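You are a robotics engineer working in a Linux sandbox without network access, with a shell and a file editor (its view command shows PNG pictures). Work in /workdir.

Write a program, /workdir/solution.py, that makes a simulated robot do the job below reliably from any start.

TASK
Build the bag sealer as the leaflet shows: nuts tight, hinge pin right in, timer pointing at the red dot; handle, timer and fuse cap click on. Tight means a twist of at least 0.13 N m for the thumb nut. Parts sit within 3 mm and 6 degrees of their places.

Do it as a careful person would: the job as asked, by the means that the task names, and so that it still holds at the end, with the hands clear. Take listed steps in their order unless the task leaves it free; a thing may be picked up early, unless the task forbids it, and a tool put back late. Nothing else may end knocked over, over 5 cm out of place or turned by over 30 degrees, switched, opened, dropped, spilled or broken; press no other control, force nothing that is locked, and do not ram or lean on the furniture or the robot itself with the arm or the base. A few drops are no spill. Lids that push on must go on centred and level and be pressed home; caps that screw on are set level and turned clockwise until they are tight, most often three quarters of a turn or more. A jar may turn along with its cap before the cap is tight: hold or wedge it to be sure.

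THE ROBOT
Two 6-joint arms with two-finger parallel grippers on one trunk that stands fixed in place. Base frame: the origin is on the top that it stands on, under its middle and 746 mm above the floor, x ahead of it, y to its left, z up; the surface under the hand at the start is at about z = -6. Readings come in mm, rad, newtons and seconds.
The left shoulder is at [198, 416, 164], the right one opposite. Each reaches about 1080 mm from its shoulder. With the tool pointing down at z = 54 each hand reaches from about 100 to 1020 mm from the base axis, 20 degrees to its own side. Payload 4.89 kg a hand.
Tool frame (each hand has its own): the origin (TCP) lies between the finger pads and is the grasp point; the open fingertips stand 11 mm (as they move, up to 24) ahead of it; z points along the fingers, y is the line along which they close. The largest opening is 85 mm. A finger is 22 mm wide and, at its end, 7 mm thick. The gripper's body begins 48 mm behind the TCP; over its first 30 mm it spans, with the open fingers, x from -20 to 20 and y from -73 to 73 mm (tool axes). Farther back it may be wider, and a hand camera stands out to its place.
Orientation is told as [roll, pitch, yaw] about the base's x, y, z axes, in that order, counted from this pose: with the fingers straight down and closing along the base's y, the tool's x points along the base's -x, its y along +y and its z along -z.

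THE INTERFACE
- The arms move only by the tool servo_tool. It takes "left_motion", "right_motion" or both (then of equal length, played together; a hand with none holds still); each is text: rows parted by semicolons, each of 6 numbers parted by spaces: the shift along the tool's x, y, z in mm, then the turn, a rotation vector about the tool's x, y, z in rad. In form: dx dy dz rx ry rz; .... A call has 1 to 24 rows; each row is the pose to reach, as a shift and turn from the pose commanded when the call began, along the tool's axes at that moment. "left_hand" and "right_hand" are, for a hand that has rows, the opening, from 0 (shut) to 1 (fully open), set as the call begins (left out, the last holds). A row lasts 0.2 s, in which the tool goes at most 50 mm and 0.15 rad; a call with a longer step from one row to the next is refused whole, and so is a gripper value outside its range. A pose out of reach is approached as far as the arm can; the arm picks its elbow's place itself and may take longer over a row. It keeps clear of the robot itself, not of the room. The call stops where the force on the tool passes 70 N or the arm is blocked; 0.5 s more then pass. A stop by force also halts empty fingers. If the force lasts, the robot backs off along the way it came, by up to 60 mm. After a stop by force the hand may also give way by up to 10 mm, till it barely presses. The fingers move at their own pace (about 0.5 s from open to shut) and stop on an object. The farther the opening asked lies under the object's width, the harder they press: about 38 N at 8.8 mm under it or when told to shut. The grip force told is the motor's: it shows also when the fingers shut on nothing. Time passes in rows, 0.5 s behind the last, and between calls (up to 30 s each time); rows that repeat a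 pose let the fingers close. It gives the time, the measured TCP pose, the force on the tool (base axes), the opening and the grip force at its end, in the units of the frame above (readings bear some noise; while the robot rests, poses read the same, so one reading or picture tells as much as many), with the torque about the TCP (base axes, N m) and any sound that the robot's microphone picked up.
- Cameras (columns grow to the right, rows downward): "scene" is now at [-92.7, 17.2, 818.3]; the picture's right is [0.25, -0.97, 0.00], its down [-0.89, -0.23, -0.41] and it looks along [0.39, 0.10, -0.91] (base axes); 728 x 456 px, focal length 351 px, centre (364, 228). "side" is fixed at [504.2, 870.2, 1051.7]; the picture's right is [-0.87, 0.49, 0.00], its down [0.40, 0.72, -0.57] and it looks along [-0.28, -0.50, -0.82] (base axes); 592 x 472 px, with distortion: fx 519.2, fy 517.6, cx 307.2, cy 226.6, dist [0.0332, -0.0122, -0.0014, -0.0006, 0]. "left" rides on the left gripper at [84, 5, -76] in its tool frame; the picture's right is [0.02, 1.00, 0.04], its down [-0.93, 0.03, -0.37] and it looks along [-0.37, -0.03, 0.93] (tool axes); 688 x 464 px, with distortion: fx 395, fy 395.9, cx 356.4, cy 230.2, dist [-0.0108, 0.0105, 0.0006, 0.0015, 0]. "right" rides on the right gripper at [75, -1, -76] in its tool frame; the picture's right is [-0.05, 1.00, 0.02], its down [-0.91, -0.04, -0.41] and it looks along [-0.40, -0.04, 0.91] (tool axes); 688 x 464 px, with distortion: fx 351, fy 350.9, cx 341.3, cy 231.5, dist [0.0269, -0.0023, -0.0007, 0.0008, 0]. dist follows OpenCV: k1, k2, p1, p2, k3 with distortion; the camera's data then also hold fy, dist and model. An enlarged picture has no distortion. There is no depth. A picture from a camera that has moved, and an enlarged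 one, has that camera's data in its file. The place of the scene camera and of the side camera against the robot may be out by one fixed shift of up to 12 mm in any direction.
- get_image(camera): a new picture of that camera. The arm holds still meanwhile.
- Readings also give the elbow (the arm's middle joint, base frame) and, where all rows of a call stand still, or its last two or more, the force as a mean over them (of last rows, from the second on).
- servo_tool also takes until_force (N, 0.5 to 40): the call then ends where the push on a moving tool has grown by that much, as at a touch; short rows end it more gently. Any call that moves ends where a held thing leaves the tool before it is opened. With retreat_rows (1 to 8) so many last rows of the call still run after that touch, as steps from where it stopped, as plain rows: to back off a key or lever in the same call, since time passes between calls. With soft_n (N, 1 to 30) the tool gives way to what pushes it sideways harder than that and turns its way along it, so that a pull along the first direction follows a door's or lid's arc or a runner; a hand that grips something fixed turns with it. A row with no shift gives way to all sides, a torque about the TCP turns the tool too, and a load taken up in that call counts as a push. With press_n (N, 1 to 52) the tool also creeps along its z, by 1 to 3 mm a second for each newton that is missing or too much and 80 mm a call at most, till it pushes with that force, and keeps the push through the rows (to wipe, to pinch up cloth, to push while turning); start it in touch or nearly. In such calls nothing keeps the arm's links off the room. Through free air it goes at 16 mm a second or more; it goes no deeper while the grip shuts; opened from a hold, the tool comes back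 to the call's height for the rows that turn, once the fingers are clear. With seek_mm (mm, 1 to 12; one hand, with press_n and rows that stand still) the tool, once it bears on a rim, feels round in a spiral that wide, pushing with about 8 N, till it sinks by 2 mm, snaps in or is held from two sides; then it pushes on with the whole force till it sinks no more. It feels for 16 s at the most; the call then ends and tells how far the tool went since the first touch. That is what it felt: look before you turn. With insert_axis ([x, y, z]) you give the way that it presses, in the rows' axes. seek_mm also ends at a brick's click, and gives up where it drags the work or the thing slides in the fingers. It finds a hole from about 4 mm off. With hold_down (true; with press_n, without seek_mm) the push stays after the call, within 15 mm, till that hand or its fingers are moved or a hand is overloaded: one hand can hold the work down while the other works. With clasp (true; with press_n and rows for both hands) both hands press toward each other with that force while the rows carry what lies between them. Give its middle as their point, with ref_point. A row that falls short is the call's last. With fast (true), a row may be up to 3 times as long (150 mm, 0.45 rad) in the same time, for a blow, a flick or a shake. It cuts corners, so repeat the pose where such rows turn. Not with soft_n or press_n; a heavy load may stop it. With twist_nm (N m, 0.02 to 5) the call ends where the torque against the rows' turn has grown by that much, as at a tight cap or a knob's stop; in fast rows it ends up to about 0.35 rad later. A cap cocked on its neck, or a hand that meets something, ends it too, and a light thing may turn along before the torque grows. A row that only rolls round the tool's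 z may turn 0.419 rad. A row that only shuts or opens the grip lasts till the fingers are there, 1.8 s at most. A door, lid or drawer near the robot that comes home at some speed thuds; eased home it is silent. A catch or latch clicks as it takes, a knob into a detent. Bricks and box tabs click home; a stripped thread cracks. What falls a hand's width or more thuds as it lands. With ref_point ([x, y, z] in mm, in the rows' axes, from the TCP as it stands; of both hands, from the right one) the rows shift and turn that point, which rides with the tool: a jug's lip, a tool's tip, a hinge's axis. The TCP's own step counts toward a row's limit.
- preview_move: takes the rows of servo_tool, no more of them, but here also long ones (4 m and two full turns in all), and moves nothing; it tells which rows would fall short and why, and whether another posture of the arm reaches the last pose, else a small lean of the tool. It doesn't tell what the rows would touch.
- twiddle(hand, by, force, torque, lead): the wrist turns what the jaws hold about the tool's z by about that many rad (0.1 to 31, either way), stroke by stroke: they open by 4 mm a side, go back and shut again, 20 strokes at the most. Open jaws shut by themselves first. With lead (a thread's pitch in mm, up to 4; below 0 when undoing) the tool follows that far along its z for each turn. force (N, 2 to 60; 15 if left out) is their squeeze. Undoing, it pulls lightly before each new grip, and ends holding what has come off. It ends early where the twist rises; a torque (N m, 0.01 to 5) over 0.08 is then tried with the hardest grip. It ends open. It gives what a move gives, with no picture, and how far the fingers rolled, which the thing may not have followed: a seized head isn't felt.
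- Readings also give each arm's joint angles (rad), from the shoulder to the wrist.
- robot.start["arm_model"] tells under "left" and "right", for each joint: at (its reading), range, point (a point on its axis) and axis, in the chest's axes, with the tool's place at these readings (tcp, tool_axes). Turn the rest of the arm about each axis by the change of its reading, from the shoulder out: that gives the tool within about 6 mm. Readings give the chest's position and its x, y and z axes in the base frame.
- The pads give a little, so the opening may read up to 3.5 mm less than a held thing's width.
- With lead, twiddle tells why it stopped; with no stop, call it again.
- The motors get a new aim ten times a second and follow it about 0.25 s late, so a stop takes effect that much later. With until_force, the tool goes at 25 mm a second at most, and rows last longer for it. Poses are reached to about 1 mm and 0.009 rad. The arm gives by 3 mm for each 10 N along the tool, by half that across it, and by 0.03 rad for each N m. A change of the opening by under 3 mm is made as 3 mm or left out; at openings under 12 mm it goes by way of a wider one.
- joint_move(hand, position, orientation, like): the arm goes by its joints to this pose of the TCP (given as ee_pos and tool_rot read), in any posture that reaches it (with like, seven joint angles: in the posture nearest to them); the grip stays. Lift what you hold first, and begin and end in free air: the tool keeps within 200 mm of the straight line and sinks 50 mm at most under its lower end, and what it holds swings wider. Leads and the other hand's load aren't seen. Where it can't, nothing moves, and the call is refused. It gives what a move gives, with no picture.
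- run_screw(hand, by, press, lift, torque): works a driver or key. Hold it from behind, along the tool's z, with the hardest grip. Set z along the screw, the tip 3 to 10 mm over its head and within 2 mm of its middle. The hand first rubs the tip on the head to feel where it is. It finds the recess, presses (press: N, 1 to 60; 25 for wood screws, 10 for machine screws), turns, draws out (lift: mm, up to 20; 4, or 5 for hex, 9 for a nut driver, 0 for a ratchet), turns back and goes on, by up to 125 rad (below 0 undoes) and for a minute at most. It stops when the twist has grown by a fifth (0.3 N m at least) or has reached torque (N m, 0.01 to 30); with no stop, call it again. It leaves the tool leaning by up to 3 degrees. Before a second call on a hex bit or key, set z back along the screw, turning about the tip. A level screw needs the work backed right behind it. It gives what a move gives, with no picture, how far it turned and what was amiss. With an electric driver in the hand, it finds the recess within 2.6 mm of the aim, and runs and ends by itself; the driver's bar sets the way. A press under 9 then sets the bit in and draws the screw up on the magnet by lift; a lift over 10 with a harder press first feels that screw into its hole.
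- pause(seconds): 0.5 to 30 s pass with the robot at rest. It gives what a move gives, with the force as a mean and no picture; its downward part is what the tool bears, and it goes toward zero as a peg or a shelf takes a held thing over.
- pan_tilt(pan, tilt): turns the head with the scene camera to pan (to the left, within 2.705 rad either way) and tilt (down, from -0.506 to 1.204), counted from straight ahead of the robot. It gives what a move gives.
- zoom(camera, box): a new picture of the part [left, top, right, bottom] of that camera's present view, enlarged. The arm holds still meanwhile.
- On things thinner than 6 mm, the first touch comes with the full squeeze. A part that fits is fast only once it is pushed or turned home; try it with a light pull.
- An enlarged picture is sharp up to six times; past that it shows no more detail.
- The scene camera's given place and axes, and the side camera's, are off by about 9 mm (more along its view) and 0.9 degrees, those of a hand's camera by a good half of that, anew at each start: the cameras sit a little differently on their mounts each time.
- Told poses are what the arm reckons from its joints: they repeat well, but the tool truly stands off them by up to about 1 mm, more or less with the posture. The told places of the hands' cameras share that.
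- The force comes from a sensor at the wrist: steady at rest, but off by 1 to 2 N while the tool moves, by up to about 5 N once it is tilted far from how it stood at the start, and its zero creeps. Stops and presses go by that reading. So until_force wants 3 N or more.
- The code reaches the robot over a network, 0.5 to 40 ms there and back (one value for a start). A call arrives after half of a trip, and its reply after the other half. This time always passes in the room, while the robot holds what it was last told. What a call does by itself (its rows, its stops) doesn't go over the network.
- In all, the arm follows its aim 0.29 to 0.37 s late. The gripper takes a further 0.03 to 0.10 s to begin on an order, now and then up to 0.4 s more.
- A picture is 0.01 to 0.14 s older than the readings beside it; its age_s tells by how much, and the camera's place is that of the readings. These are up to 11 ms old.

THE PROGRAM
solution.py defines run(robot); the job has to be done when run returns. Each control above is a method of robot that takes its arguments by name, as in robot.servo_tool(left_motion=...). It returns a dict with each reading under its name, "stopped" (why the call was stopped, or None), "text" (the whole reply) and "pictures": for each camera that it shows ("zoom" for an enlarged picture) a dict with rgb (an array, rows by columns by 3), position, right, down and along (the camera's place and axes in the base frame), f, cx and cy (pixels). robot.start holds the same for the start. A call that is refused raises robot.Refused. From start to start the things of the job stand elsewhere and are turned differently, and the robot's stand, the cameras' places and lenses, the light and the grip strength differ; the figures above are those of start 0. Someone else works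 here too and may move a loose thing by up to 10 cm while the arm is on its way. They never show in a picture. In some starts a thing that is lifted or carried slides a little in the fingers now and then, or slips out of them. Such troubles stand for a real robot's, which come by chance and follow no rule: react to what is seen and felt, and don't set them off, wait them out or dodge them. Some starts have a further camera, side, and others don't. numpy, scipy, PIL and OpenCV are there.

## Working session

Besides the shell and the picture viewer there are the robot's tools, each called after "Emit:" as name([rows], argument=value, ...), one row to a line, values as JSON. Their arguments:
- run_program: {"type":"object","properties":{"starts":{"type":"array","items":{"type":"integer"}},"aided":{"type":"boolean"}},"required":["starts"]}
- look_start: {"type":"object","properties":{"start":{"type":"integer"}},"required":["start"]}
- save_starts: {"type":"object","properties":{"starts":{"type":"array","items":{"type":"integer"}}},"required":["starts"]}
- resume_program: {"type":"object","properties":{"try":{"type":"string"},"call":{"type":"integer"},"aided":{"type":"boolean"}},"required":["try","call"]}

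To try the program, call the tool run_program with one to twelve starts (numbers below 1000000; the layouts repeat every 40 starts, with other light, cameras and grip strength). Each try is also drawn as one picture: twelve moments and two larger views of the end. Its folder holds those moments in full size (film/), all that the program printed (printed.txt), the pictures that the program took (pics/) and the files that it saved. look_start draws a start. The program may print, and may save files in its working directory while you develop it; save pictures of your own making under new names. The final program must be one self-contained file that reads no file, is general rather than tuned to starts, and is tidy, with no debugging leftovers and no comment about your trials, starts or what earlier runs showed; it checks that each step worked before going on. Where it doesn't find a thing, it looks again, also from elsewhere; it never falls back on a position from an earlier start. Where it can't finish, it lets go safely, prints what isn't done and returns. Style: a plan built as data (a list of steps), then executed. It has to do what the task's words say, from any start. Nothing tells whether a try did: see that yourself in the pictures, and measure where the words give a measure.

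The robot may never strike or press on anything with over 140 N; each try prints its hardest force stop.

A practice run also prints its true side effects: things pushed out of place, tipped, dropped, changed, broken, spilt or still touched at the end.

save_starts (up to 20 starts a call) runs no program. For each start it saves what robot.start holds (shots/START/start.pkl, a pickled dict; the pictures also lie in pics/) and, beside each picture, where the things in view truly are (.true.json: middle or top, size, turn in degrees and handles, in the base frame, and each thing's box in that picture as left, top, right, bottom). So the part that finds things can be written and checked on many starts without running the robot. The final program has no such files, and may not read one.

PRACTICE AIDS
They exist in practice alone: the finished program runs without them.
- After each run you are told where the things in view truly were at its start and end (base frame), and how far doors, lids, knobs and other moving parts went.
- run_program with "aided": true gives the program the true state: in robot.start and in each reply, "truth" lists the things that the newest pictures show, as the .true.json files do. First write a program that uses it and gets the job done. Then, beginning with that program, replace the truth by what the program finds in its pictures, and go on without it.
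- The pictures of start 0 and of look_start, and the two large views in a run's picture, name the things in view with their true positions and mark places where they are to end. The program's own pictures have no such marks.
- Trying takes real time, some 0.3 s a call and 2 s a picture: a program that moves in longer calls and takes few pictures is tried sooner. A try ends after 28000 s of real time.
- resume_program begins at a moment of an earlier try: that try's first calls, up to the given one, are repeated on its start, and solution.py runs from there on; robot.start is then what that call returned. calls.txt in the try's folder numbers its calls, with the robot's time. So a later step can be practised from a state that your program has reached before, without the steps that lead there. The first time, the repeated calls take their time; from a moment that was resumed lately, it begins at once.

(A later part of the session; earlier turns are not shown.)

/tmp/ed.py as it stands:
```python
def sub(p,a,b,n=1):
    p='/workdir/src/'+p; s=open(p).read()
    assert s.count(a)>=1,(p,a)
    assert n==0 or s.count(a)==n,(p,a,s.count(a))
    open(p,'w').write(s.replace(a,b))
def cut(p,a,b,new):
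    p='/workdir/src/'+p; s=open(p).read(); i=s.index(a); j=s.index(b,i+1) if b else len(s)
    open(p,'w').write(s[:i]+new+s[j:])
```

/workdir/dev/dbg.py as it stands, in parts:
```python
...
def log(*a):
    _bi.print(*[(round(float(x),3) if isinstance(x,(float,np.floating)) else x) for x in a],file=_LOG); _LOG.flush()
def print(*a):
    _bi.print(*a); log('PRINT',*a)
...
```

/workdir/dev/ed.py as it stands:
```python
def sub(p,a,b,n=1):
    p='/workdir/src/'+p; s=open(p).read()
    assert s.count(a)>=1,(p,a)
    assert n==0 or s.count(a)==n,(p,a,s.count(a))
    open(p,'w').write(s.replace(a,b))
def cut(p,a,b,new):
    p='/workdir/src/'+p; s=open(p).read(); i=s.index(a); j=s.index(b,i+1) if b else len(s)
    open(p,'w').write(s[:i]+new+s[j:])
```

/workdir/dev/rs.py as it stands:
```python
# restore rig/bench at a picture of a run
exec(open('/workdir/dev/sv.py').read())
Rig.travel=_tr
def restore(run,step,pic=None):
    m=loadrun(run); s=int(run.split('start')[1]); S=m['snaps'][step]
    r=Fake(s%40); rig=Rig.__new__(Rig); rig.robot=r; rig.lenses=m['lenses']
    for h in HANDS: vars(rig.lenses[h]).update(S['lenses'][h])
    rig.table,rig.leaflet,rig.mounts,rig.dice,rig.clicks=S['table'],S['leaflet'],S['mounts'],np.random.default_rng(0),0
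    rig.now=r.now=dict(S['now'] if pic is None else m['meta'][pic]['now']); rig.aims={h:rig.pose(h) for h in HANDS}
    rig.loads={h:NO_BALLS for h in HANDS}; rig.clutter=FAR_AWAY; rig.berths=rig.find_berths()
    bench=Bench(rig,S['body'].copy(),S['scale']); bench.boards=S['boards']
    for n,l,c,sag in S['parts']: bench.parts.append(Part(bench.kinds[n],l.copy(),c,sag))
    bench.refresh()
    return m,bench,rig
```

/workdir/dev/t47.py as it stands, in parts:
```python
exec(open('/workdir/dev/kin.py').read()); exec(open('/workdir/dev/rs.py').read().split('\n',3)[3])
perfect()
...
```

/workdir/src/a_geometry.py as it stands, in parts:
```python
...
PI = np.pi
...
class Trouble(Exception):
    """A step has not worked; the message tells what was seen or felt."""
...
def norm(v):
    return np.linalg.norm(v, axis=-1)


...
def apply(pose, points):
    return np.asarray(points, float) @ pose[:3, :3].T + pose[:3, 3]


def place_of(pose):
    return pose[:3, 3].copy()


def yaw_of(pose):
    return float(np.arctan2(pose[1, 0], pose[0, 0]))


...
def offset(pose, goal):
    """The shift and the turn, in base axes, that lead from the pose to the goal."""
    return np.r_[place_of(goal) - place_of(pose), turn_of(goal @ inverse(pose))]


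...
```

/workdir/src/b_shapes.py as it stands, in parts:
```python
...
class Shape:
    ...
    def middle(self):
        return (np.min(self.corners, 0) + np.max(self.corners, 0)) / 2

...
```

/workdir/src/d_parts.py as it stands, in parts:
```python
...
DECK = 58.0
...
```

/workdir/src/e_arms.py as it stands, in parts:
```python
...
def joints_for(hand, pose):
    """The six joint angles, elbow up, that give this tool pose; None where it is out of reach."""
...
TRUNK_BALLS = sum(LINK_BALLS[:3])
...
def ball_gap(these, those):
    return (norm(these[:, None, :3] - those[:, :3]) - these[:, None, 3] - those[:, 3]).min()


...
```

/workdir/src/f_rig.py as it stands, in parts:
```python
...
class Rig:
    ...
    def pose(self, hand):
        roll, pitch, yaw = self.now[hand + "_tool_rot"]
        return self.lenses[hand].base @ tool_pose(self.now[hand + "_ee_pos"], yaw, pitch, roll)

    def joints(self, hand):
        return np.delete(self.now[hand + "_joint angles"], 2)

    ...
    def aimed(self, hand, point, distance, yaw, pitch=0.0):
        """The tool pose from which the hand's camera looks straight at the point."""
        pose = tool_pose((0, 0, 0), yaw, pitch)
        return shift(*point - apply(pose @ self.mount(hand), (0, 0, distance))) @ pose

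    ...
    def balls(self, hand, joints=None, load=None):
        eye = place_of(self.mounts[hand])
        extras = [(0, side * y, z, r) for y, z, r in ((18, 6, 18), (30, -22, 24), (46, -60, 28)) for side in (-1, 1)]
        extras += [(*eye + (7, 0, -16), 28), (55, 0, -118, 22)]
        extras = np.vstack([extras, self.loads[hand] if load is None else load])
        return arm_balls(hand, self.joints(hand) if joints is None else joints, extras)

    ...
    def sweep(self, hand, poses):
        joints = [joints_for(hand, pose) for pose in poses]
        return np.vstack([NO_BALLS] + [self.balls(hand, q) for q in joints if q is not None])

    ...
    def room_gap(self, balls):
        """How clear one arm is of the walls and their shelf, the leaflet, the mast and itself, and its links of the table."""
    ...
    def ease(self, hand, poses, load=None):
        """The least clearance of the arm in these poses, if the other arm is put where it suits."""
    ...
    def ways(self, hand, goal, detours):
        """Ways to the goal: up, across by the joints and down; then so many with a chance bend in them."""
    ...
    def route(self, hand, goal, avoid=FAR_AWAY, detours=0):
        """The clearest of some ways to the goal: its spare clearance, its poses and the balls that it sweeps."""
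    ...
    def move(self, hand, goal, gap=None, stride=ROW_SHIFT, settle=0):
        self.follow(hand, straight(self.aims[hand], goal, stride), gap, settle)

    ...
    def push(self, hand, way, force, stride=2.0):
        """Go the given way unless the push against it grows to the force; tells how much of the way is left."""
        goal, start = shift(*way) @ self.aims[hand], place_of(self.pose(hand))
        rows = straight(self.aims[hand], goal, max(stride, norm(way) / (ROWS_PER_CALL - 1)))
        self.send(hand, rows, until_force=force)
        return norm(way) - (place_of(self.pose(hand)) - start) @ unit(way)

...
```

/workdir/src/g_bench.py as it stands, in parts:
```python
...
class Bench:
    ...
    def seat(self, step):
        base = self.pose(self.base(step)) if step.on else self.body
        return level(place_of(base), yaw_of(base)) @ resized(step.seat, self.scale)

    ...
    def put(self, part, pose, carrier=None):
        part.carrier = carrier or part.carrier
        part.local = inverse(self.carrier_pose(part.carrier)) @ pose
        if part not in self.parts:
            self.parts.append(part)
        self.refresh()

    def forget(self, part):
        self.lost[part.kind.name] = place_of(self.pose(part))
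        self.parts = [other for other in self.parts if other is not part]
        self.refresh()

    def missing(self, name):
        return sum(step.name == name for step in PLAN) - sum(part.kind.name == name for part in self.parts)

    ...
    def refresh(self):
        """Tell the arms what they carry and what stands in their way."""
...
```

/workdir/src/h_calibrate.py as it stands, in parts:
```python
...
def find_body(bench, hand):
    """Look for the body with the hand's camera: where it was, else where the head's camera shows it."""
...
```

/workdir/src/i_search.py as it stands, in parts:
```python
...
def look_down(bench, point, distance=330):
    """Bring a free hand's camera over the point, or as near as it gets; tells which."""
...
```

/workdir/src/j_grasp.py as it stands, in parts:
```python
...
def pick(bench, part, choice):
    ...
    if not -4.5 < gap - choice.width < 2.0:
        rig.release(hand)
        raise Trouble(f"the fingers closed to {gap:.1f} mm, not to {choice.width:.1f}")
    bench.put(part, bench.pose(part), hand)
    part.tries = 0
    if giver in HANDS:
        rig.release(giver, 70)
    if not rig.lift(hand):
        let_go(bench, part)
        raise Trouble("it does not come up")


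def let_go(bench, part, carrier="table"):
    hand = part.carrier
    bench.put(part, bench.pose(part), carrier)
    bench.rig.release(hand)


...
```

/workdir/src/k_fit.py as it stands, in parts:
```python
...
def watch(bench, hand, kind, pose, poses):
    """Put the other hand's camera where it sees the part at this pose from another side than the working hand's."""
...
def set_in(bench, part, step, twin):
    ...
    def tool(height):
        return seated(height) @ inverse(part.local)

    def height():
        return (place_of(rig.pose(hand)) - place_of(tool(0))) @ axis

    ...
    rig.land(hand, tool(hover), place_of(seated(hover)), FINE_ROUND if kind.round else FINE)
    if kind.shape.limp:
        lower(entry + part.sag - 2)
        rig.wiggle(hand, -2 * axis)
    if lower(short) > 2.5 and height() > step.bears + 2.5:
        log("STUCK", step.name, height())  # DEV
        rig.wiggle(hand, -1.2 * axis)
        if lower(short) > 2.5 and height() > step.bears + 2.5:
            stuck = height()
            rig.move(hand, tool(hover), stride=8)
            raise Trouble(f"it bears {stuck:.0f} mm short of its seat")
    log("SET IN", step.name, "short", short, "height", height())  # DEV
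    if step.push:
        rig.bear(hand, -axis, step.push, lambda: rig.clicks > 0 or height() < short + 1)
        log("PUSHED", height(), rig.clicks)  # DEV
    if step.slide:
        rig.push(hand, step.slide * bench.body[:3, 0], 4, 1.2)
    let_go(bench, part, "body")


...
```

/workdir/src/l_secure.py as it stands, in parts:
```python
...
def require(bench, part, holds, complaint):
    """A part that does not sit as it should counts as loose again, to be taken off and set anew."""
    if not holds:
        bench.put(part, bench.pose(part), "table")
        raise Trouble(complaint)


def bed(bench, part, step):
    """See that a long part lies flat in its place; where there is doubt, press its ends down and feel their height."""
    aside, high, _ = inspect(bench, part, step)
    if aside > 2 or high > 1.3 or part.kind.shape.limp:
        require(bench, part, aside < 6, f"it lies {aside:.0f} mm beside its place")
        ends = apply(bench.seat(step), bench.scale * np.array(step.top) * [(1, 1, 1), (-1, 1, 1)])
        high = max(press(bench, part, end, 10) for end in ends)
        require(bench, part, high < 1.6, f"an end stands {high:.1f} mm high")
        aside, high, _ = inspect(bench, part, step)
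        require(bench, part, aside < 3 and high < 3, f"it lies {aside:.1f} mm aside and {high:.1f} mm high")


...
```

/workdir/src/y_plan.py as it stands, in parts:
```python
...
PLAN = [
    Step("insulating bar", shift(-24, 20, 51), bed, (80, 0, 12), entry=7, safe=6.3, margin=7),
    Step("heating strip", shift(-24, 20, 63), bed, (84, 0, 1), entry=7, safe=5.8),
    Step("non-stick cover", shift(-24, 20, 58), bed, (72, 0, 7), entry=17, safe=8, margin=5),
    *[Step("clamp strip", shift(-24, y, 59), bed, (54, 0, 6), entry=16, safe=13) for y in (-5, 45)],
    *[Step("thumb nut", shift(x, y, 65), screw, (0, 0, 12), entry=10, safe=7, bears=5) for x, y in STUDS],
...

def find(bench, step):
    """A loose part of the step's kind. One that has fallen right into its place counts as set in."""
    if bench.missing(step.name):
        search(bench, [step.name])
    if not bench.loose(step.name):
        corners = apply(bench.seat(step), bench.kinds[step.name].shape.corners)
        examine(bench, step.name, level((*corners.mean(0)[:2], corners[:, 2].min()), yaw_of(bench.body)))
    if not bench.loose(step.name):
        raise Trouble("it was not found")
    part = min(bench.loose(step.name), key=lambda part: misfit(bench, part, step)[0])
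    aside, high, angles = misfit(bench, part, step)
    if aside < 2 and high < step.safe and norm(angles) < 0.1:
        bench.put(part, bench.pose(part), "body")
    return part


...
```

```bash
cd /workdir/dev; cat > t50.py <<'E'
exec(open('/workdir/dev/rs.py').read())
m,bench,rig=restore('019_start240',0,184)
step=PLAN[0]; part=[p for p in bench.parts if p.kind.name==step.name][0]
bench.put(part,bench.seat(step),'body'); part.hand='left'
print(place_of(bench.body),yaw_of(bench.body),place_of(rig.pose('left')),place_of(rig.pose('right')))
hand='left';watcher='right';kind=part.kind;pose=bench.pose(part);poses=[rig.pose(hand)]
needed, foci = rig.sweep(hand, [rig.pose(hand), *poses]), apply(pose, kind.foci)
centre=foci.mean(0)
for d in (230,300,400):
  for pitch in (-0.3,-0.55):
    out=[]
    for yaw in np.arange(16)*PI/8:
        v=rig.aimed(watcher,centre,d,yaw,pitch); j=joints_for(watcher,v)
        if j is None: out.append('-'); continue
        e=rig.ease(watcher,[v]); g=ball_gap(rig.balls(watcher,j),needed)
        out.append(f'{j[0]:.1f}/{e:.0f}/{g:.0f}'+(f'/R{rig.route(watcher,v,needed)[0]:.0f}' if e>12 and g>32 else ''))
    print(d,pitch,' '.join(out))
watch(bench,hand,kind,pose,poses); print(place_of(rig.pose('right')))
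E
python3 t50.py 2>&1 | tail -12
```

```text
[274.68 156.26  -6.58] 0.7040329878151894 [261.28 141.94 211.65] [ 489.  -421.2  214.1]
230 -0.3 1.3/40/12 1.2/40/5 1.1/40/5 1.0/40/-1 0.9/40/-12 0.8/40/-34 0.8/40/-42 0.8/40/-36 0.8/40/-47 0.9/40/-77 1.0/40/-85 - 1.1/40/-83 1.2/40/-62 1.2/40/-30 1.3/40/4
230 -0.55 1.4/17/27 1.3/2/69 1.2/19/57/R-26 1.0/40/44/R-24 0.8/40/28 0.7/40/12 0.7/40/10 0.7/40/23 0.8/40/-5 0.9/40/-48 - - 1.2/40/-57 1.2/24/-16 1.3/7/-10 1.4/40/-30
300 -0.3 1.3/40/41/R-59 1.3/40/35/R-41 1.2/37/35/R-24 1.0/3/34 0.9/3/12 0.7/31/3 0.7/40/-2 0.7/40/-2 0.8/40/-36 0.9/40/-83 - - 1.1/40/-82 1.2/40/-72 1.3/27/-64 1.3/40/-2
300 -0.55 1.5/-6/18 1.4/-25/63 1.3/26/103/R-24 1.0/-28/86 0.7/-25/68 0.5/19/54/R-24 0.5/40/52/R-24 0.6/40/61/R-24 0.7/37/21 0.8/40/-5 - - - 1.3/-9/-39 1.4/-41/-35 1.5/37/-46
400 -0.3 1.5/31/38/R-44 1.4/16/100/R-30 1.3/-43/103 1.0/-94/104 0.7/-74/79 0.6/-18/63 0.6/40/64/R-24 0.6/40/43/R-24 0.7/40/32/R-24 0.8/40/8 - - - 1.3/13/-63 1.4/40/-44 1.4/40/-39
400 -0.55 1.6/-9/1 1.6/-54/93 1.4/-71/172 0.9/-166/156 0.4/-89/133 0.3/-10/120 0.4/40/120/R-24 0.5/-0/128 0.6/-12/89 - - - - - 1.5/-40/-33 1.6/26/-82
[ 489.  -421.2  214.1]
```

```bash
cd /workdir/dev; sed -n '/    def ways/,/    def route/p' ../src/f_rig.py; sed -n '/    def travel/,/    def land/p' ../src/f_rig.py; cat >> t50.py <<'E'
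v=rig.aimed(watcher,centre,300,6*PI/8,-0.55)
print(rig.joints('right'), joints_for('right',v))
for poses in rig.ways('right',v,0):
    print([ (int(rig.room_gap(b)),int(ball_gap(b,needed)),int(ball_gap(b,rig.clutter))) for b in [rig.balls('right',joints_for('right',p)) for p in poses[::3]]])
print(rig.route('right',v,needed,40)[0])
E
python3 t50.py 2>&1 | tail -n +9
```

```text
    def ways(self, hand, goal, detours):
        """Ways to the goal: up, across by the joints and down; then so many with a chance bend in them."""
        start = self.pose(hand)
        folds = [(height, fold * np.array([0, -1, 1, 0, 0, 0]), 0.5) for height in HEIGHTS for fold in (0, 0.3, -0.3)]
        for _ in range(detours):
            swing, lift, bend, roll = self.dice.uniform(-1, 1, 4) * (0.7, 0.7, 0.7, 1.5)
            folds.append((self.dice.choice(HEIGHTS), np.array([swing, lift, bend, lift + bend, 0, roll]), self.dice.random()))
        for height, fold, share in folds:
            ends = [raised(pose, max(0.0, self.table[2, 3] + height - pose[2, 3])) for pose in (start, goal)]
            first, last = (joints_for(hand, pose) for pose in ends)
            if last is None or (first is None and height > 0):
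                continue
            first = self.joints(hand) if first is None else first
            via = first + share * (last - first) + fold
            knots = [start] + [pose_for(hand, joints) for a, b in ((first, via), (via, last))
                               for joints in np.linspace(a, b, int(np.abs(b - a).max() / 0.13) + 2)[:-1]] + [ends[1], goal]
            knots[1] = ends[0]
            yield [pose for a, b in zip(knots, knots[1:]) if not np.allclose(a, b) for pose in straight(a, b)] or [goal]

    def route(self, hand, goal, avoid=FAR_AWAY, detours=0):
    def travel(self, hand, goal, gap=None, then=(), settle=2, alone=False):
        """Go to the goal by a clear way. Unless this arm moves alone, the other first clears it and the poses to follow."""
        clear, poses, swept = self.route(hand, goal, detours=60)
        if clear < -12:
            raise Trouble(f"the {hand} arm has no clear way")
        if not alone:
            self.make_way(OTHER[hand], np.vstack([swept, self.sweep(hand, then)]))
        if ball_gap(swept, self.balls(OTHER[hand])) < 20:
            clear, poses, _ = self.route(hand, goal, self.balls(OTHER[hand]), 80)
            if clear < -18:
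                raise Trouble("the arms are in each other's way")
        self.follow(hand, poses, gap, settle)

    def withdraw(self, hand):
        """Bring the arm to one of its waiting postures, high over the table."""
        postures = [joints for joints, _ in self.berths[hand] if -1.2 < joints[0] < 0.1]
        for least, joints in itertools.product((0, -14), self.dice.permutation(postures)):
            clear, poses, _ = self.route(hand, pose_for(hand, joints), self.balls(OTHER[hand]), 15)
            if clear >= least:
                return self.follow(hand, poses)

    def move(self, hand, goal, gap=None, stride=ROW_SHIFT, settle=0):
        self.follow(hand, straight(self.aims[hand], goal, stride), gap, settle)

    def land(self, hand, goal, point, slack):
[-0.19  0.04  1.85  1.61  1.8  -0.69] [ 0.53  0.14  1.93  1.93  1.04 -1.86]
[(30, 331, -11), (39, 338, -11), (43, 316, -11), (0, 259, -11), (13, 200, -11), (48, 142, -11), (71, 74, -11)]
[(37, 331, -11), (34, 338, -11), (25, 290, -11), (9, 241, -11), (18, 187, -11), (37, 131, -11), (64, 71, -11)]
[(18, 332, -11), (-6, 338, -11), (-21, 337, -11), (-48, 297, -11), (-64, 235, -11), (6, 156, -11), (66, 79, -11)]
[(30, 331, -11), (39, 338, -11), (43, 316, -11), (0, 259, -11), (13, 200, -11), (48, 142, -11), (71, 74, -11)]
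[(37, 331, -11), (34, 338, -11), (25, 290, -11), (9, 241, -11), (18, 187, -11), (37, 131, -11), (64, 71, -11)]
[(18, 332, -11), (-6, 338, -11), (-21, 337, -11), (-48, 297, -11), (-64, 235, -11), (6, 156, -11), (66, 79, -11)]
[(30, 331, -11), (39, 338, -11), (43, 316, -11), (0, 259, -11), (13, 200, -11), (48, 142, -11), (71, 74, -11)]
[(37, 331, -11), (34, 338, -11), (25, 290, -11), (9, 240, -11), (18, 187, -11), (37, 130, -11), (64, 71, -11)]
[(18, 332, -11), (-6, 338, -11), (-21, 337, -11), (-48, 297, -11), (-63, 235, -11), (7, 156, -11), (66, 78, -11)]
[(25, 330, -11), (37, 336, -11), (40, 331, -11), (25, 277, -11), (23, 219, -11), (50, 153, -11), (55, 85, -11), (66, 51, -11)]
[(25, 330, -11), (35, 336, -11), (27, 309, -11), (11, 254, -11), (8, 207, -11), (20, 149, -11), (40, 83, -11), (66, 51, -11)]
[(25, 330, -11), (2, 336, -11), (-17, 344, -11), (-27, 308, -11), (-55, 252, -11), (15, 177, -11), (69, 91, -11), (66, 51, -11)]
[(25, 330, -11), (31, 331, -11), (37, 338, -11), (37, 319, -11), (38, 261, -11), (40, 199, -11), (42, 131, -11), (44, 58, -11), (55, 33, -11)]
[(25, 330, -11), (37, 331, -11), (32, 338, -11), (19, 303, -11), (0, 246, -11), (3, 188, -11), (16, 125, -11), (36, 58, -11), (55, 33, -11)]
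[(25, 330, -11), (18, 332, -11), (-5, 338, -11), (-21, 347, -11), (-29, 301, -11), (19, 218, -11), (68, 138, -11), (51, 59, -11), (55, 33, -11)]
-23.59068513787797
```

```bash
cd /workdir; sed -n '/^def arm_balls/,$p' src/e_arms.py | head -50; sed -n '/    def balls/,/    def ways/p' src/f_rig.py; grep -n "clutter" src/*.py | cut -c1-170
```

```text
def arm_balls(hand, joints, extras):
    """Balls (x, y, z, radius) that cover the arm, and the extras that are given in the tool's frame."""
    links, tool = arm_chain(joints)
    balls = np.vstack([np.linspace([*a, r], [*b, r], n) for (a, b, r), n in zip(links, LINK_BALLS)])
    if hand == "left":
        balls[:, 1] *= -1
    return np.vstack([balls, np.c_[apply(mirrored(hand, tool), extras[:, :3]), extras[:, 3]]])


def ball_gap(these, those):
    return (norm(these[:, None, :3] - those[:, :3]) - these[:, None, 3] - those[:, 3]).min()


def solid_gap(balls, planes, pose):
    local = apply(inverse(pose), balls[:, :3])
    return ((local @ planes[:, :3].T + planes[:, 3]).max(1) - balls[:, 3]).min()


TABLE_DEPTH, TABLE_WIDTH = 800.0, 1400.0
LEAFLET_STAND = Shape().solid([(x, y, z) for y in (-215, 215) for x, z in ((-8, 0), (148, 274), (195, 274), (195, 0))])


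def plan_grid(xs, ys, step, z):
    x, y = np.meshgrid(np.arange(*xs, step), np.arange(*ys, step), indexing="ij")
    return np.stack([x, y, np.full(x.shape, float(z))], -1)


def warmth(colours):
    return np.log((colours[..., 0] + 8) / (colours[..., 2] + 8))


def find_table(view):
    """The table's pose, with its origin in the middle of the edge at the back wall."""
    step = 8.0
    grid = plan_grid((-480, 1120), (-1200, 1200), step, -5)
    seen = view.sees(grid).astype(np.float32)
    warm = warmth(sample(view.tones(1), view.project(grid))).astype(np.float32)
    middle = (np.abs(grid[..., 0] - 300) < 300) & (np.abs(grid[..., 1]) < 500)
    around = (np.abs(grid[..., 0] - 330) > 560) | (np.abs(grid[..., 1]) > 900)
    divide = np.mean([np.median(warm[(seen > 0) & where]) for where in (middle, around)])
    best = (-np.inf, None)
    for yaw in np.radians(np.arange(-26, 26.5, 1.0)):
        pose = level((320, 0, -5), yaw)
        local = plan_grid((-640, 640), (-1040, 1040), step, 0)
        cells = (apply(pose, local) - grid[0, 0])[..., 1::-1] / step
        tone, valid = sample(warm, cells), sample(seen, cells)
        size = int(TABLE_DEPTH / step), int(TABLE_WIDTH / step)
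        wood = np.clip(tone - divide, -0.15, 0.15) * valid
        score = 0.25 * np.prod(size) * ndimage.uniform_filter(wood, size, mode="constant")
        for axis in (0, 1):
    def balls(self, hand, joints=None, load=None):
        eye = place_of(self.mounts[hand])
        extras = [(0, side * y, z, r) for y, z, r in ((18, 6, 18), (30, -22, 24), (46, -60, 28)) for side in (-1, 1)]
        extras += [(*eye + (7, 0, -16), 28), (55, 0, -118, 22)]
        extras = np.vstack([extras, self.loads[hand] if load is None else load])
        return arm_balls(hand, self.joints(hand) if joints is None else joints, extras)

    def bulk(self, hand, joints=None):
        """The balls of the mast and of this arm without its fingers: what blocks the other hand's sight."""
        balls = self.balls(hand, joints, NO_BALLS)
        return np.vstack([MAST, np.delete(balls, sum(LINK_BALLS) + np.arange(4), 0)])

    def sweep(self, hand, poses):
        joints = [joints_for(hand, pose) for pose in poses]
        return np.vstack([NO_BALLS] + [self.balls(hand, q) for q in joints if q is not None])

    def own_balls(self):
        return np.vstack([MAST] + [self.balls(hand) for hand in HANDS]) + (0, 0, 0, 12)

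    def room_gap(self, balls):
        """How clear one arm is of the walls and their shelf, the leaflet, the mast and itself, and its links of the table."""
        moving = balls[sum(LINK_BALLS[:2]) + 2:]
        x, y, z = apply(inverse(self.table), moving[:, :3]).T
        shelf = np.maximum(-255 - x, 0.93 * (625 - 0.38 * x - z))
        walls = np.min([-x - 15, y + TABLE_WIDTH / 2 - 15, shelf], 0) - moving[:, 3]
        links = balls[TRUNK_BALLS:sum(LINK_BALLS)]
        return min(walls.min(), (links[:, 2] - links[:, 3]).min() - self.table[2, 3] - 15, ball_gap(links, self.clutter),
                   solid_gap(moving, LEAFLET_STAND.solids[0], self.leaflet),
                   ball_gap(moving, MAST), ball_gap(balls[HAND_BALLS:], balls[:TRUNK_BALLS]) - 28, ball_gap(links, FEET) - 29)

    def find_berths(self):
        """For each arm, the joint angles and balls of the postures in which it may wait."""
        postures = {hand: [(joints, self.balls(hand, joints, NO_BALLS)) for joints in PARKING] for hand in HANDS}
        return {hand: [posture for posture in postures[hand] if self.room_gap(posture[1]) > 25] for hand in HANDS}

    def ease(self, hand, poses, load=None):
        """The least clearance of the arm in these poses, if the other arm is put where it suits."""
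        joints = [joints_for(hand, pose) for pose in poses]
        if any(q is None for q in joints) or np.ptp([q[5] for q in joints]) > 4:
            return -100.0
        balls = [self.balls(hand, q, load) for q in joints]
        least, apart = min(40.0, *map(self.room_gap, balls)), -100.0
        for _, other in self.berths[OTHER[hand]]:
            apart = max(apart, ball_gap(np.vstack(balls), other) - 15)
            if apart >= least:
                break
        return min(least, apart)

    def ways(self, hand, goal, detours):
src/f_rig.py:39:        self.clutter, self.dice = FAR_AWAY, np.random.default_rng(0)
src/f_rig.py:139:        return min(walls.min(), (links[:, 2] - links[:, 3]).min() - self.table[2, 3] - 15, ball_gap(links, self.clutter),
src/f_rig.py:195:                        clear = min(clear, ball_gap(swept[-1], self.clutter) - 12)
src/g_bench.py:197:        clutter = [np.c_[self.on_body(np.array(body)[:, :3]), np.array(body)[:, 3]]]
src/g_bench.py:204:                clutter.append(np.c_[apply(self.pose(part), balls[:, :3]), balls[:, 3]])
src/g_bench.py:205:        self.rig.clutter = np.vstack(clutter)
src/i_search.py:162:                rig.route(hand, pose)[0] >= 0 and ball_gap(rig.sweep(hand, [pose]), rig.clutter) > 10):
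src/j_grasp.py:76:    taken = np.vstack([*bench.boards, rig.clutter, leaflet, MAST[0]] + [(*ARM_FOOT * (1, side, 0), 110) for side in (-1, 1)])
src/y_plan.py:112:        bench.boards.append(rig.clutter)
```

```bash
cd /workdir; grep -n "TRUNK_BALLS\|LINK_BALLS =" src/e_arms.py; cp -r src old/src_019; python3 - <<'E'
import sys; sys.path.insert(0,'/workdir/dev')
from ed import *
sub('src/f_rig.py','ball_gap(swept[-1], self.clutter) - 12','ball_gap(swept[-1][TRUNK_BALLS:], self.clutter) - 12')
sub('src/i_search.py','ball_gap(rig.sweep(hand, [pose]), rig.clutter)','ball_gap(rig.sweep(hand, [pose])[TRUNK_BALLS:], rig.clutter)')
sub('src/k_fit.py','''            stuck = height()
            rig.move(hand, tool(hover), stride=8)
            raise Trouble(f"it bears {stuck:.0f} mm short of its seat")
''','''            stuck = height()
            if rig.push(hand, 4 * axis, 9, 1.0) < 1:       # one that holds on has been caught by its thread
                rig.move(hand, tool(hover), stride=8)
                raise Trouble(f"it bears {stuck:.0f} mm short of its seat")
''')
sub('src/j_grasp.py','''        let_go(bench, part)
        raise Trouble("it does not come up")''','''        let_go(bench, part)
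        if middle[2] > bench.height + DECK:
            bench.forget(part)
        raise Trouble("it does not come up")''')
sub('src/y_plan.py','''    if bench.missing(step.name):
        search''','''    if bench.missing(step.name):
        follow_body(bench)
        search''')
sub('src/y_plan.py','''def find(bench, step):''','''def follow_body(bench):
    """See whether the body has been shifted."""
    pose = find_body(bench, look_down(bench, place_of(bench.body)))
    log("follow body", offset(bench.body, pose) * (1, 1, 1, 57, 57, 57))  # DEV
    if norm(offset(bench.body, pose) * (1, 1, 0, 0, 0, 140)) > 3:
        bench.body = pose
        bench.refresh()


def find(bench, step):''')
sub('src/y_plan.py','if aside < 2 and high < step.safe and','if aside < 3 and high < step.safe + 1 and')
E
grep -n "NO_BALLS =\|^DECK\|DECK =" src/*.py; sed -n '/^def fit_body_roughly/,/^def /p' src/h_calibrate.py; sed -n '/^def easy_view/,/^def /p' src/h_calibrate.py
```

```text
57:LINK_BALLS = (4, 4, 9, 4, 9, 4, 3, 5)
58:TRUNK_BALLS = sum(LINK_BALLS[:3])
src/d_parts.py:4:DECK = 58.0
src/e_arms.py:56:NO_BALLS = np.zeros((0, 4))
def fit_body_roughly(bench, view, guesses):
    """The body in this picture, from guesses that may be well off."""
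    fits, fitted = [], [(part.kind.shape, part.local) for part in bench.parts if part.carrier == "body"]
    for x, y in itertools.product((0, -16, 16), repeat=2):
        for start in (shift(x, y) @ guess for guess in guesses):
            pose = fit_edges(bench.rough_shape, start, [view], (20, 20, 20, 0.01, 0.01, 0.2), (14, 10, 7, 5, 3, 2), 4,
                             [(shape, start @ local) for shape, local in fitted]).pose
            fits.append(fit_edges(bench.shape, pose, [view], (9, 9, 9, 0.02, 0.02, 0.05), (4, 3, 2, 1, 0.5), 1.5,
                                  [(shape, pose @ local) for shape, local in fitted]))
        if best_fit(fits).score > 0.55:
            break
    return best_fit(fits)


def find_body(bench, hand):
def easy_view(rig, hand, point, distance, yaw, pitch):
    """A tool pose that looks at the point from about this side, or None."""
    for aside in (0, 0.3, -0.3, 0.6, -0.6, 0.9, -0.9):
        pose = rig.aimed(hand, point, distance, yaw + aside, pitch)
        if rig.ease(hand, [pose]) > 15 and rig.route(hand, pose)[0] >= 0:
            return pose
    return None


def fit_body_roughly(bench, view, guesses):Traceback (most recent call last):
  File "<stdin>", line 3, in <module>
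  File "/workdir/dev/ed.py", line 2, in sub
    p='/workdir/src/'+p; s=open(p).read()
                           ~~~~^^^
FileNotFoundError: [Errno 2] No such file or directory: '/workdir/src/src/f_rig.py'
```

```bash
cd /workdir; python3 - <<'E'
import sys; sys.path.insert(0,'/workdir/dev')
from ed import *
sub('f_rig.py','ball_gap(swept[-1], self.clutter) - 12','ball_gap(swept[-1][TRUNK_BALLS:], self.clutter) - 12')
sub('i_search.py','ball_gap(rig.sweep(hand, [pose]), rig.clutter)','ball_gap(rig.sweep(hand, [pose])[TRUNK_BALLS:], rig.clutter)')
sub('k_fit.py','''            stuck = height()
            rig.move(hand, tool(hover), stride=8)
            raise Trouble(f"it bears {stuck:.0f} mm short of its seat")
''','''            stuck = height()
            if rig.push(hand, 5 * axis, 9, 1.0) < 2:       # else it is caught, as a nut by its thread
                rig.move(hand, tool(hover + 2), stride=8)
                raise Trouble(f"it bears {stuck:.0f} mm short of its seat")
''')
sub('j_grasp.py','''        let_go(bench, part)
        raise Trouble("it does not come up")''','''        let_go(bench, part)
        if middle[2] > bench.height + DECK:
            bench.forget(part)
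        raise Trouble("it does not come up")''')
sub('y_plan.py','''    if bench.missing(step.name):
        search''','''    if bench.missing(step.name):
        follow_body(bench)
        search''')
sub('y_plan.py','''def find(bench, step):''','''def follow_body(bench):
    """See whether the body has been shifted."""
    pose = find_body(bench, look_down(bench, place_of(bench.body)))
    log("follow body", offset(bench.body, pose) * (1, 1, 1, 57, 57, 57))  # DEV
    if norm(offset(bench.body, pose) * (1, 1, 0, 0, 0, 140)) > 3:
        bench.body = pose
        bench.refresh()


def find(bench, step):''')
sub('y_plan.py','if aside < 2 and high < step.safe and','if aside < 3 and high < step.safe + 1 and')
E
cd dev; python3 t50.py 2>&1 | sed -n 2,8p | cut -c1-150; cat t32.py | head -20
```

```text
230 -0.3 1.3/40/12 1.2/40/5 1.1/40/5 1.0/40/-1 0.9/40/-12 0.8/40/-34 0.8/40/-42 0.8/40/-36 0.8/40/-47 0.9/40/-77 1.0/40/-85 - 1.1/40/-83 1.2/40/-62 1.
230 -0.55 1.4/17/27 1.3/2/69 1.2/19/57/R-26 1.0/40/44/R-14 0.8/40/28 0.7/40/12 0.7/40/10 0.7/40/23 0.8/40/-5 0.9/40/-48 - - 1.2/40/-57 1.2/24/-16 1.3/
300 -0.3 1.3/40/41/R-59 1.3/40/35/R-41 1.2/37/35/R-22 1.0/3/34 0.9/3/12 0.7/31/3 0.7/40/-2 0.7/40/-2 0.8/40/-36 0.9/40/-83 - - 1.1/40/-82 1.2/40/-72 1
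300 -0.55 1.5/-6/18 1.4/-25/63 1.3/26/103/R-0 1.0/-28/86 0.7/-25/68 0.5/19/54/R-3 0.5/40/52/R5 0.6/40/61/R3 0.7/37/21 0.8/40/-5 - - - 1.3/-9/-39 1.4/-
400 -0.3 1.5/31/38/R-44 1.4/16/100/R-30 1.3/-43/103 1.0/-94/104 0.7/-74/79 0.6/-18/63 0.6/40/64/R6 0.6/40/43/R5 0.7/40/32/R7 0.8/40/8 - - - 1.3/13/-63
400 -0.55 1.6/-9/1 1.6/-54/93 1.4/-71/172 0.9/-166/156 0.4/-89/133 0.3/-10/120 0.4/40/120/R6 0.5/-0/128 0.6/-12/89 - - - - - 1.5/-40/-33 1.6/26/-82
[371.9   83.68 172.53]
# kinematic smoke test of the whole plan with perfect sight
exec(open('/workdir/dev/sv.py').read())
Rig.travel=_tr
VERB=os.environ.get('V')
def log(*a):
    if VERB and str(a[0]).startswith(('choice','handing')): print(round(time.process_time()),*a)
_fe=fit_edges
def perfect():
    global fit_edges,fit_part,oriented
    fit_edges=lambda shape,pose,*a,**k: Fit(pose.copy(),.8,500,0.,.8)
    fit_part=lambda kind,pose,*a,**k: Fit(pose.copy(),.8,500,0.,.8)
    oriented=lambda k,p,v,b:p
Rig.look=lambda s,*a,**k: type('V',(),dict(pose=np.eye(4),eye=np.random.rand(3)*900))()
Rig.holds=lambda s,h:True
Fake.twiddle=lambda s,**k: dict(s.now,stopped='x',text='torque asked')
_pick=pick
def pick(b,p,c):
    b.rig.robot.width=c.width
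    try: _pick(b,p,c)
    finally: b.rig.robot.width=0
```

```bash
cd /workdir; python3 - <<'E'
import sys; sys.path.insert(0,'/workdir/dev')
from ed import *
sub('l_secure.py','require(bench, part, aside < 3 and high < 3, f"it','require(bench, part, aside < 3 and (high < 3 or not part.kind.shape.limp), f"it')
E
cd dev; timeout 560 python3 -u t32.py 0 1 012_start132 2>&1 | tail -5 | cut -c1-200; ./mk.sh x_full.py; grep -c "greys\|follow_body" ../solution.py; cat dbg.py x_full.py
```

```text
012_start132 ok:0/21 ok:1/41 ok:1/42 ok:0/27 ok:0/26 ok:2/27 ok:2/27 ok:3/42 ok:9/55 ok:4/32 ok:4/43 ok:1/39 ok:2/63 ok:2/46 ok:1/41
5

# ---- DEV ONLY
import pickle as _pickle, time as _time, builtins as _bi
_META=[]; _RIG=[None]; TAG=['']; _N=[0]; _LOG=open('log.txt','w'); _T0=_time.time()
np.set_printoptions(precision=2,suppress=True,linewidth=170)
def log(*a):
    _bi.print(*[(round(float(x),3) if isinstance(x,(float,np.floating)) else x) for x in a],file=_LOG); _LOG.flush()
def print(*a):
    _bi.print(*a); log('PRINT',*a)
_call0=Rig.call
def _call(self,control,**a):
    _RIG[0]=self
    try: r=_call0(self,control,**a)
    except Exception as e:
        log('   REFUSED',control,str(e)[:200]); raise
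    _N[0]+=1
    if r.get('truth'): self.truth=r['truth']
    if control in('get_image','zoom'):
        h=a['camera']
        _META.append(dict(tag=TAG[0],cam=h,call=_N[0],now={k:v for k,v in self.now.items() if k not in('pictures','text','arm_model','truth')},truth=r.get('truth'),error=self.lenses[h].error.copy() if h in self.lenses else None,base=getattr(self.lenses.get(h),'base',np.eye(4)).copy()))
        log(f"   pic {len(_META)-1} {h} {a.get('box','')}")
    else:
        hs=[h for h in HANDS if h+'_motion' in a or a.get('hand')==h]
        extra=[l for l in r['text'].split('\n') if not l.startswith(('left_','right_','time_s','chest','head','stops so far')) and 'joints allow' not in l]
        log(f"   #{_N[0]} t={r.get('time_s')} {control[:5]}",*[f"{k.split('_')[-1] if 'hand' in k else k}={round(v*(85 if k.endswith('_hand') else 1),2) if isinstance(v,float) else v}" for k,v in a.items() if 'motion' not in k],*[f"{h[0]} n={a.get(h+'_motion','').count(';')+1} p={r[h+'_ee_pos']} r={r[h+'_tool_rot']} F={r[h+'_contact_force']} T={r[h+'_ft_torque']} gap={r[h+'_finger_gap']}/{r[h+'_grip_force']}".replace(', ',',') for h in hs],' | '.join(extra))
    return r
Rig.call=_call
def _dump(**k):
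    import resource; log('real time',_time.time()-_T0,'cpu',_time.process_time(),'MB',resource.getrusage(0).ru_maxrss/1e3)
    _pickle.dump(dict(meta=_META,**k),open('meta.pkl','wb'))
_G={}; _B=[]
_co=carry_out
def carry_out(bench,step):
    TAG[0]=step.name; log('=======',PLAN.index(step),step.name,'t',bench.rig.now['time_s'],'call',_N[0],'real',round(_time.time()-_T0))
    _snap(bench,PLAN.index(step))
    return _co(bench,step)
def _snap(bench,i):
    r=bench.rig
    _G.setdefault('snaps',{})[i]=dict(call=_N[0],body=bench.body.copy(),height=bench.height,scale=bench.scale,boards=bench.boards,lost=dict(bench.lost),parts=[(p.kind.name,p.local.copy(),p.carrier,p.sag) for p in bench.parts],
        lenses={h:dict(vars(l)) for h,l in r.lenses.items()},mounts=r.mounts,aims=dict(r.aims),table=r.table,leaflet=r.leaflet,now={k:v for k,v in r.now.items() if k not in('pictures','arm_model','truth')})
    _pickle.dump(dict(meta=_META,**_G),open('meta.pkl','wb'))
_run=run
def run(robot):
    try: _run(robot)
    except Exception:
        import traceback; print(traceback.format_exc()[-900:])
    finally: _dump(truth=robot.start.get('truth'),**_G)
```

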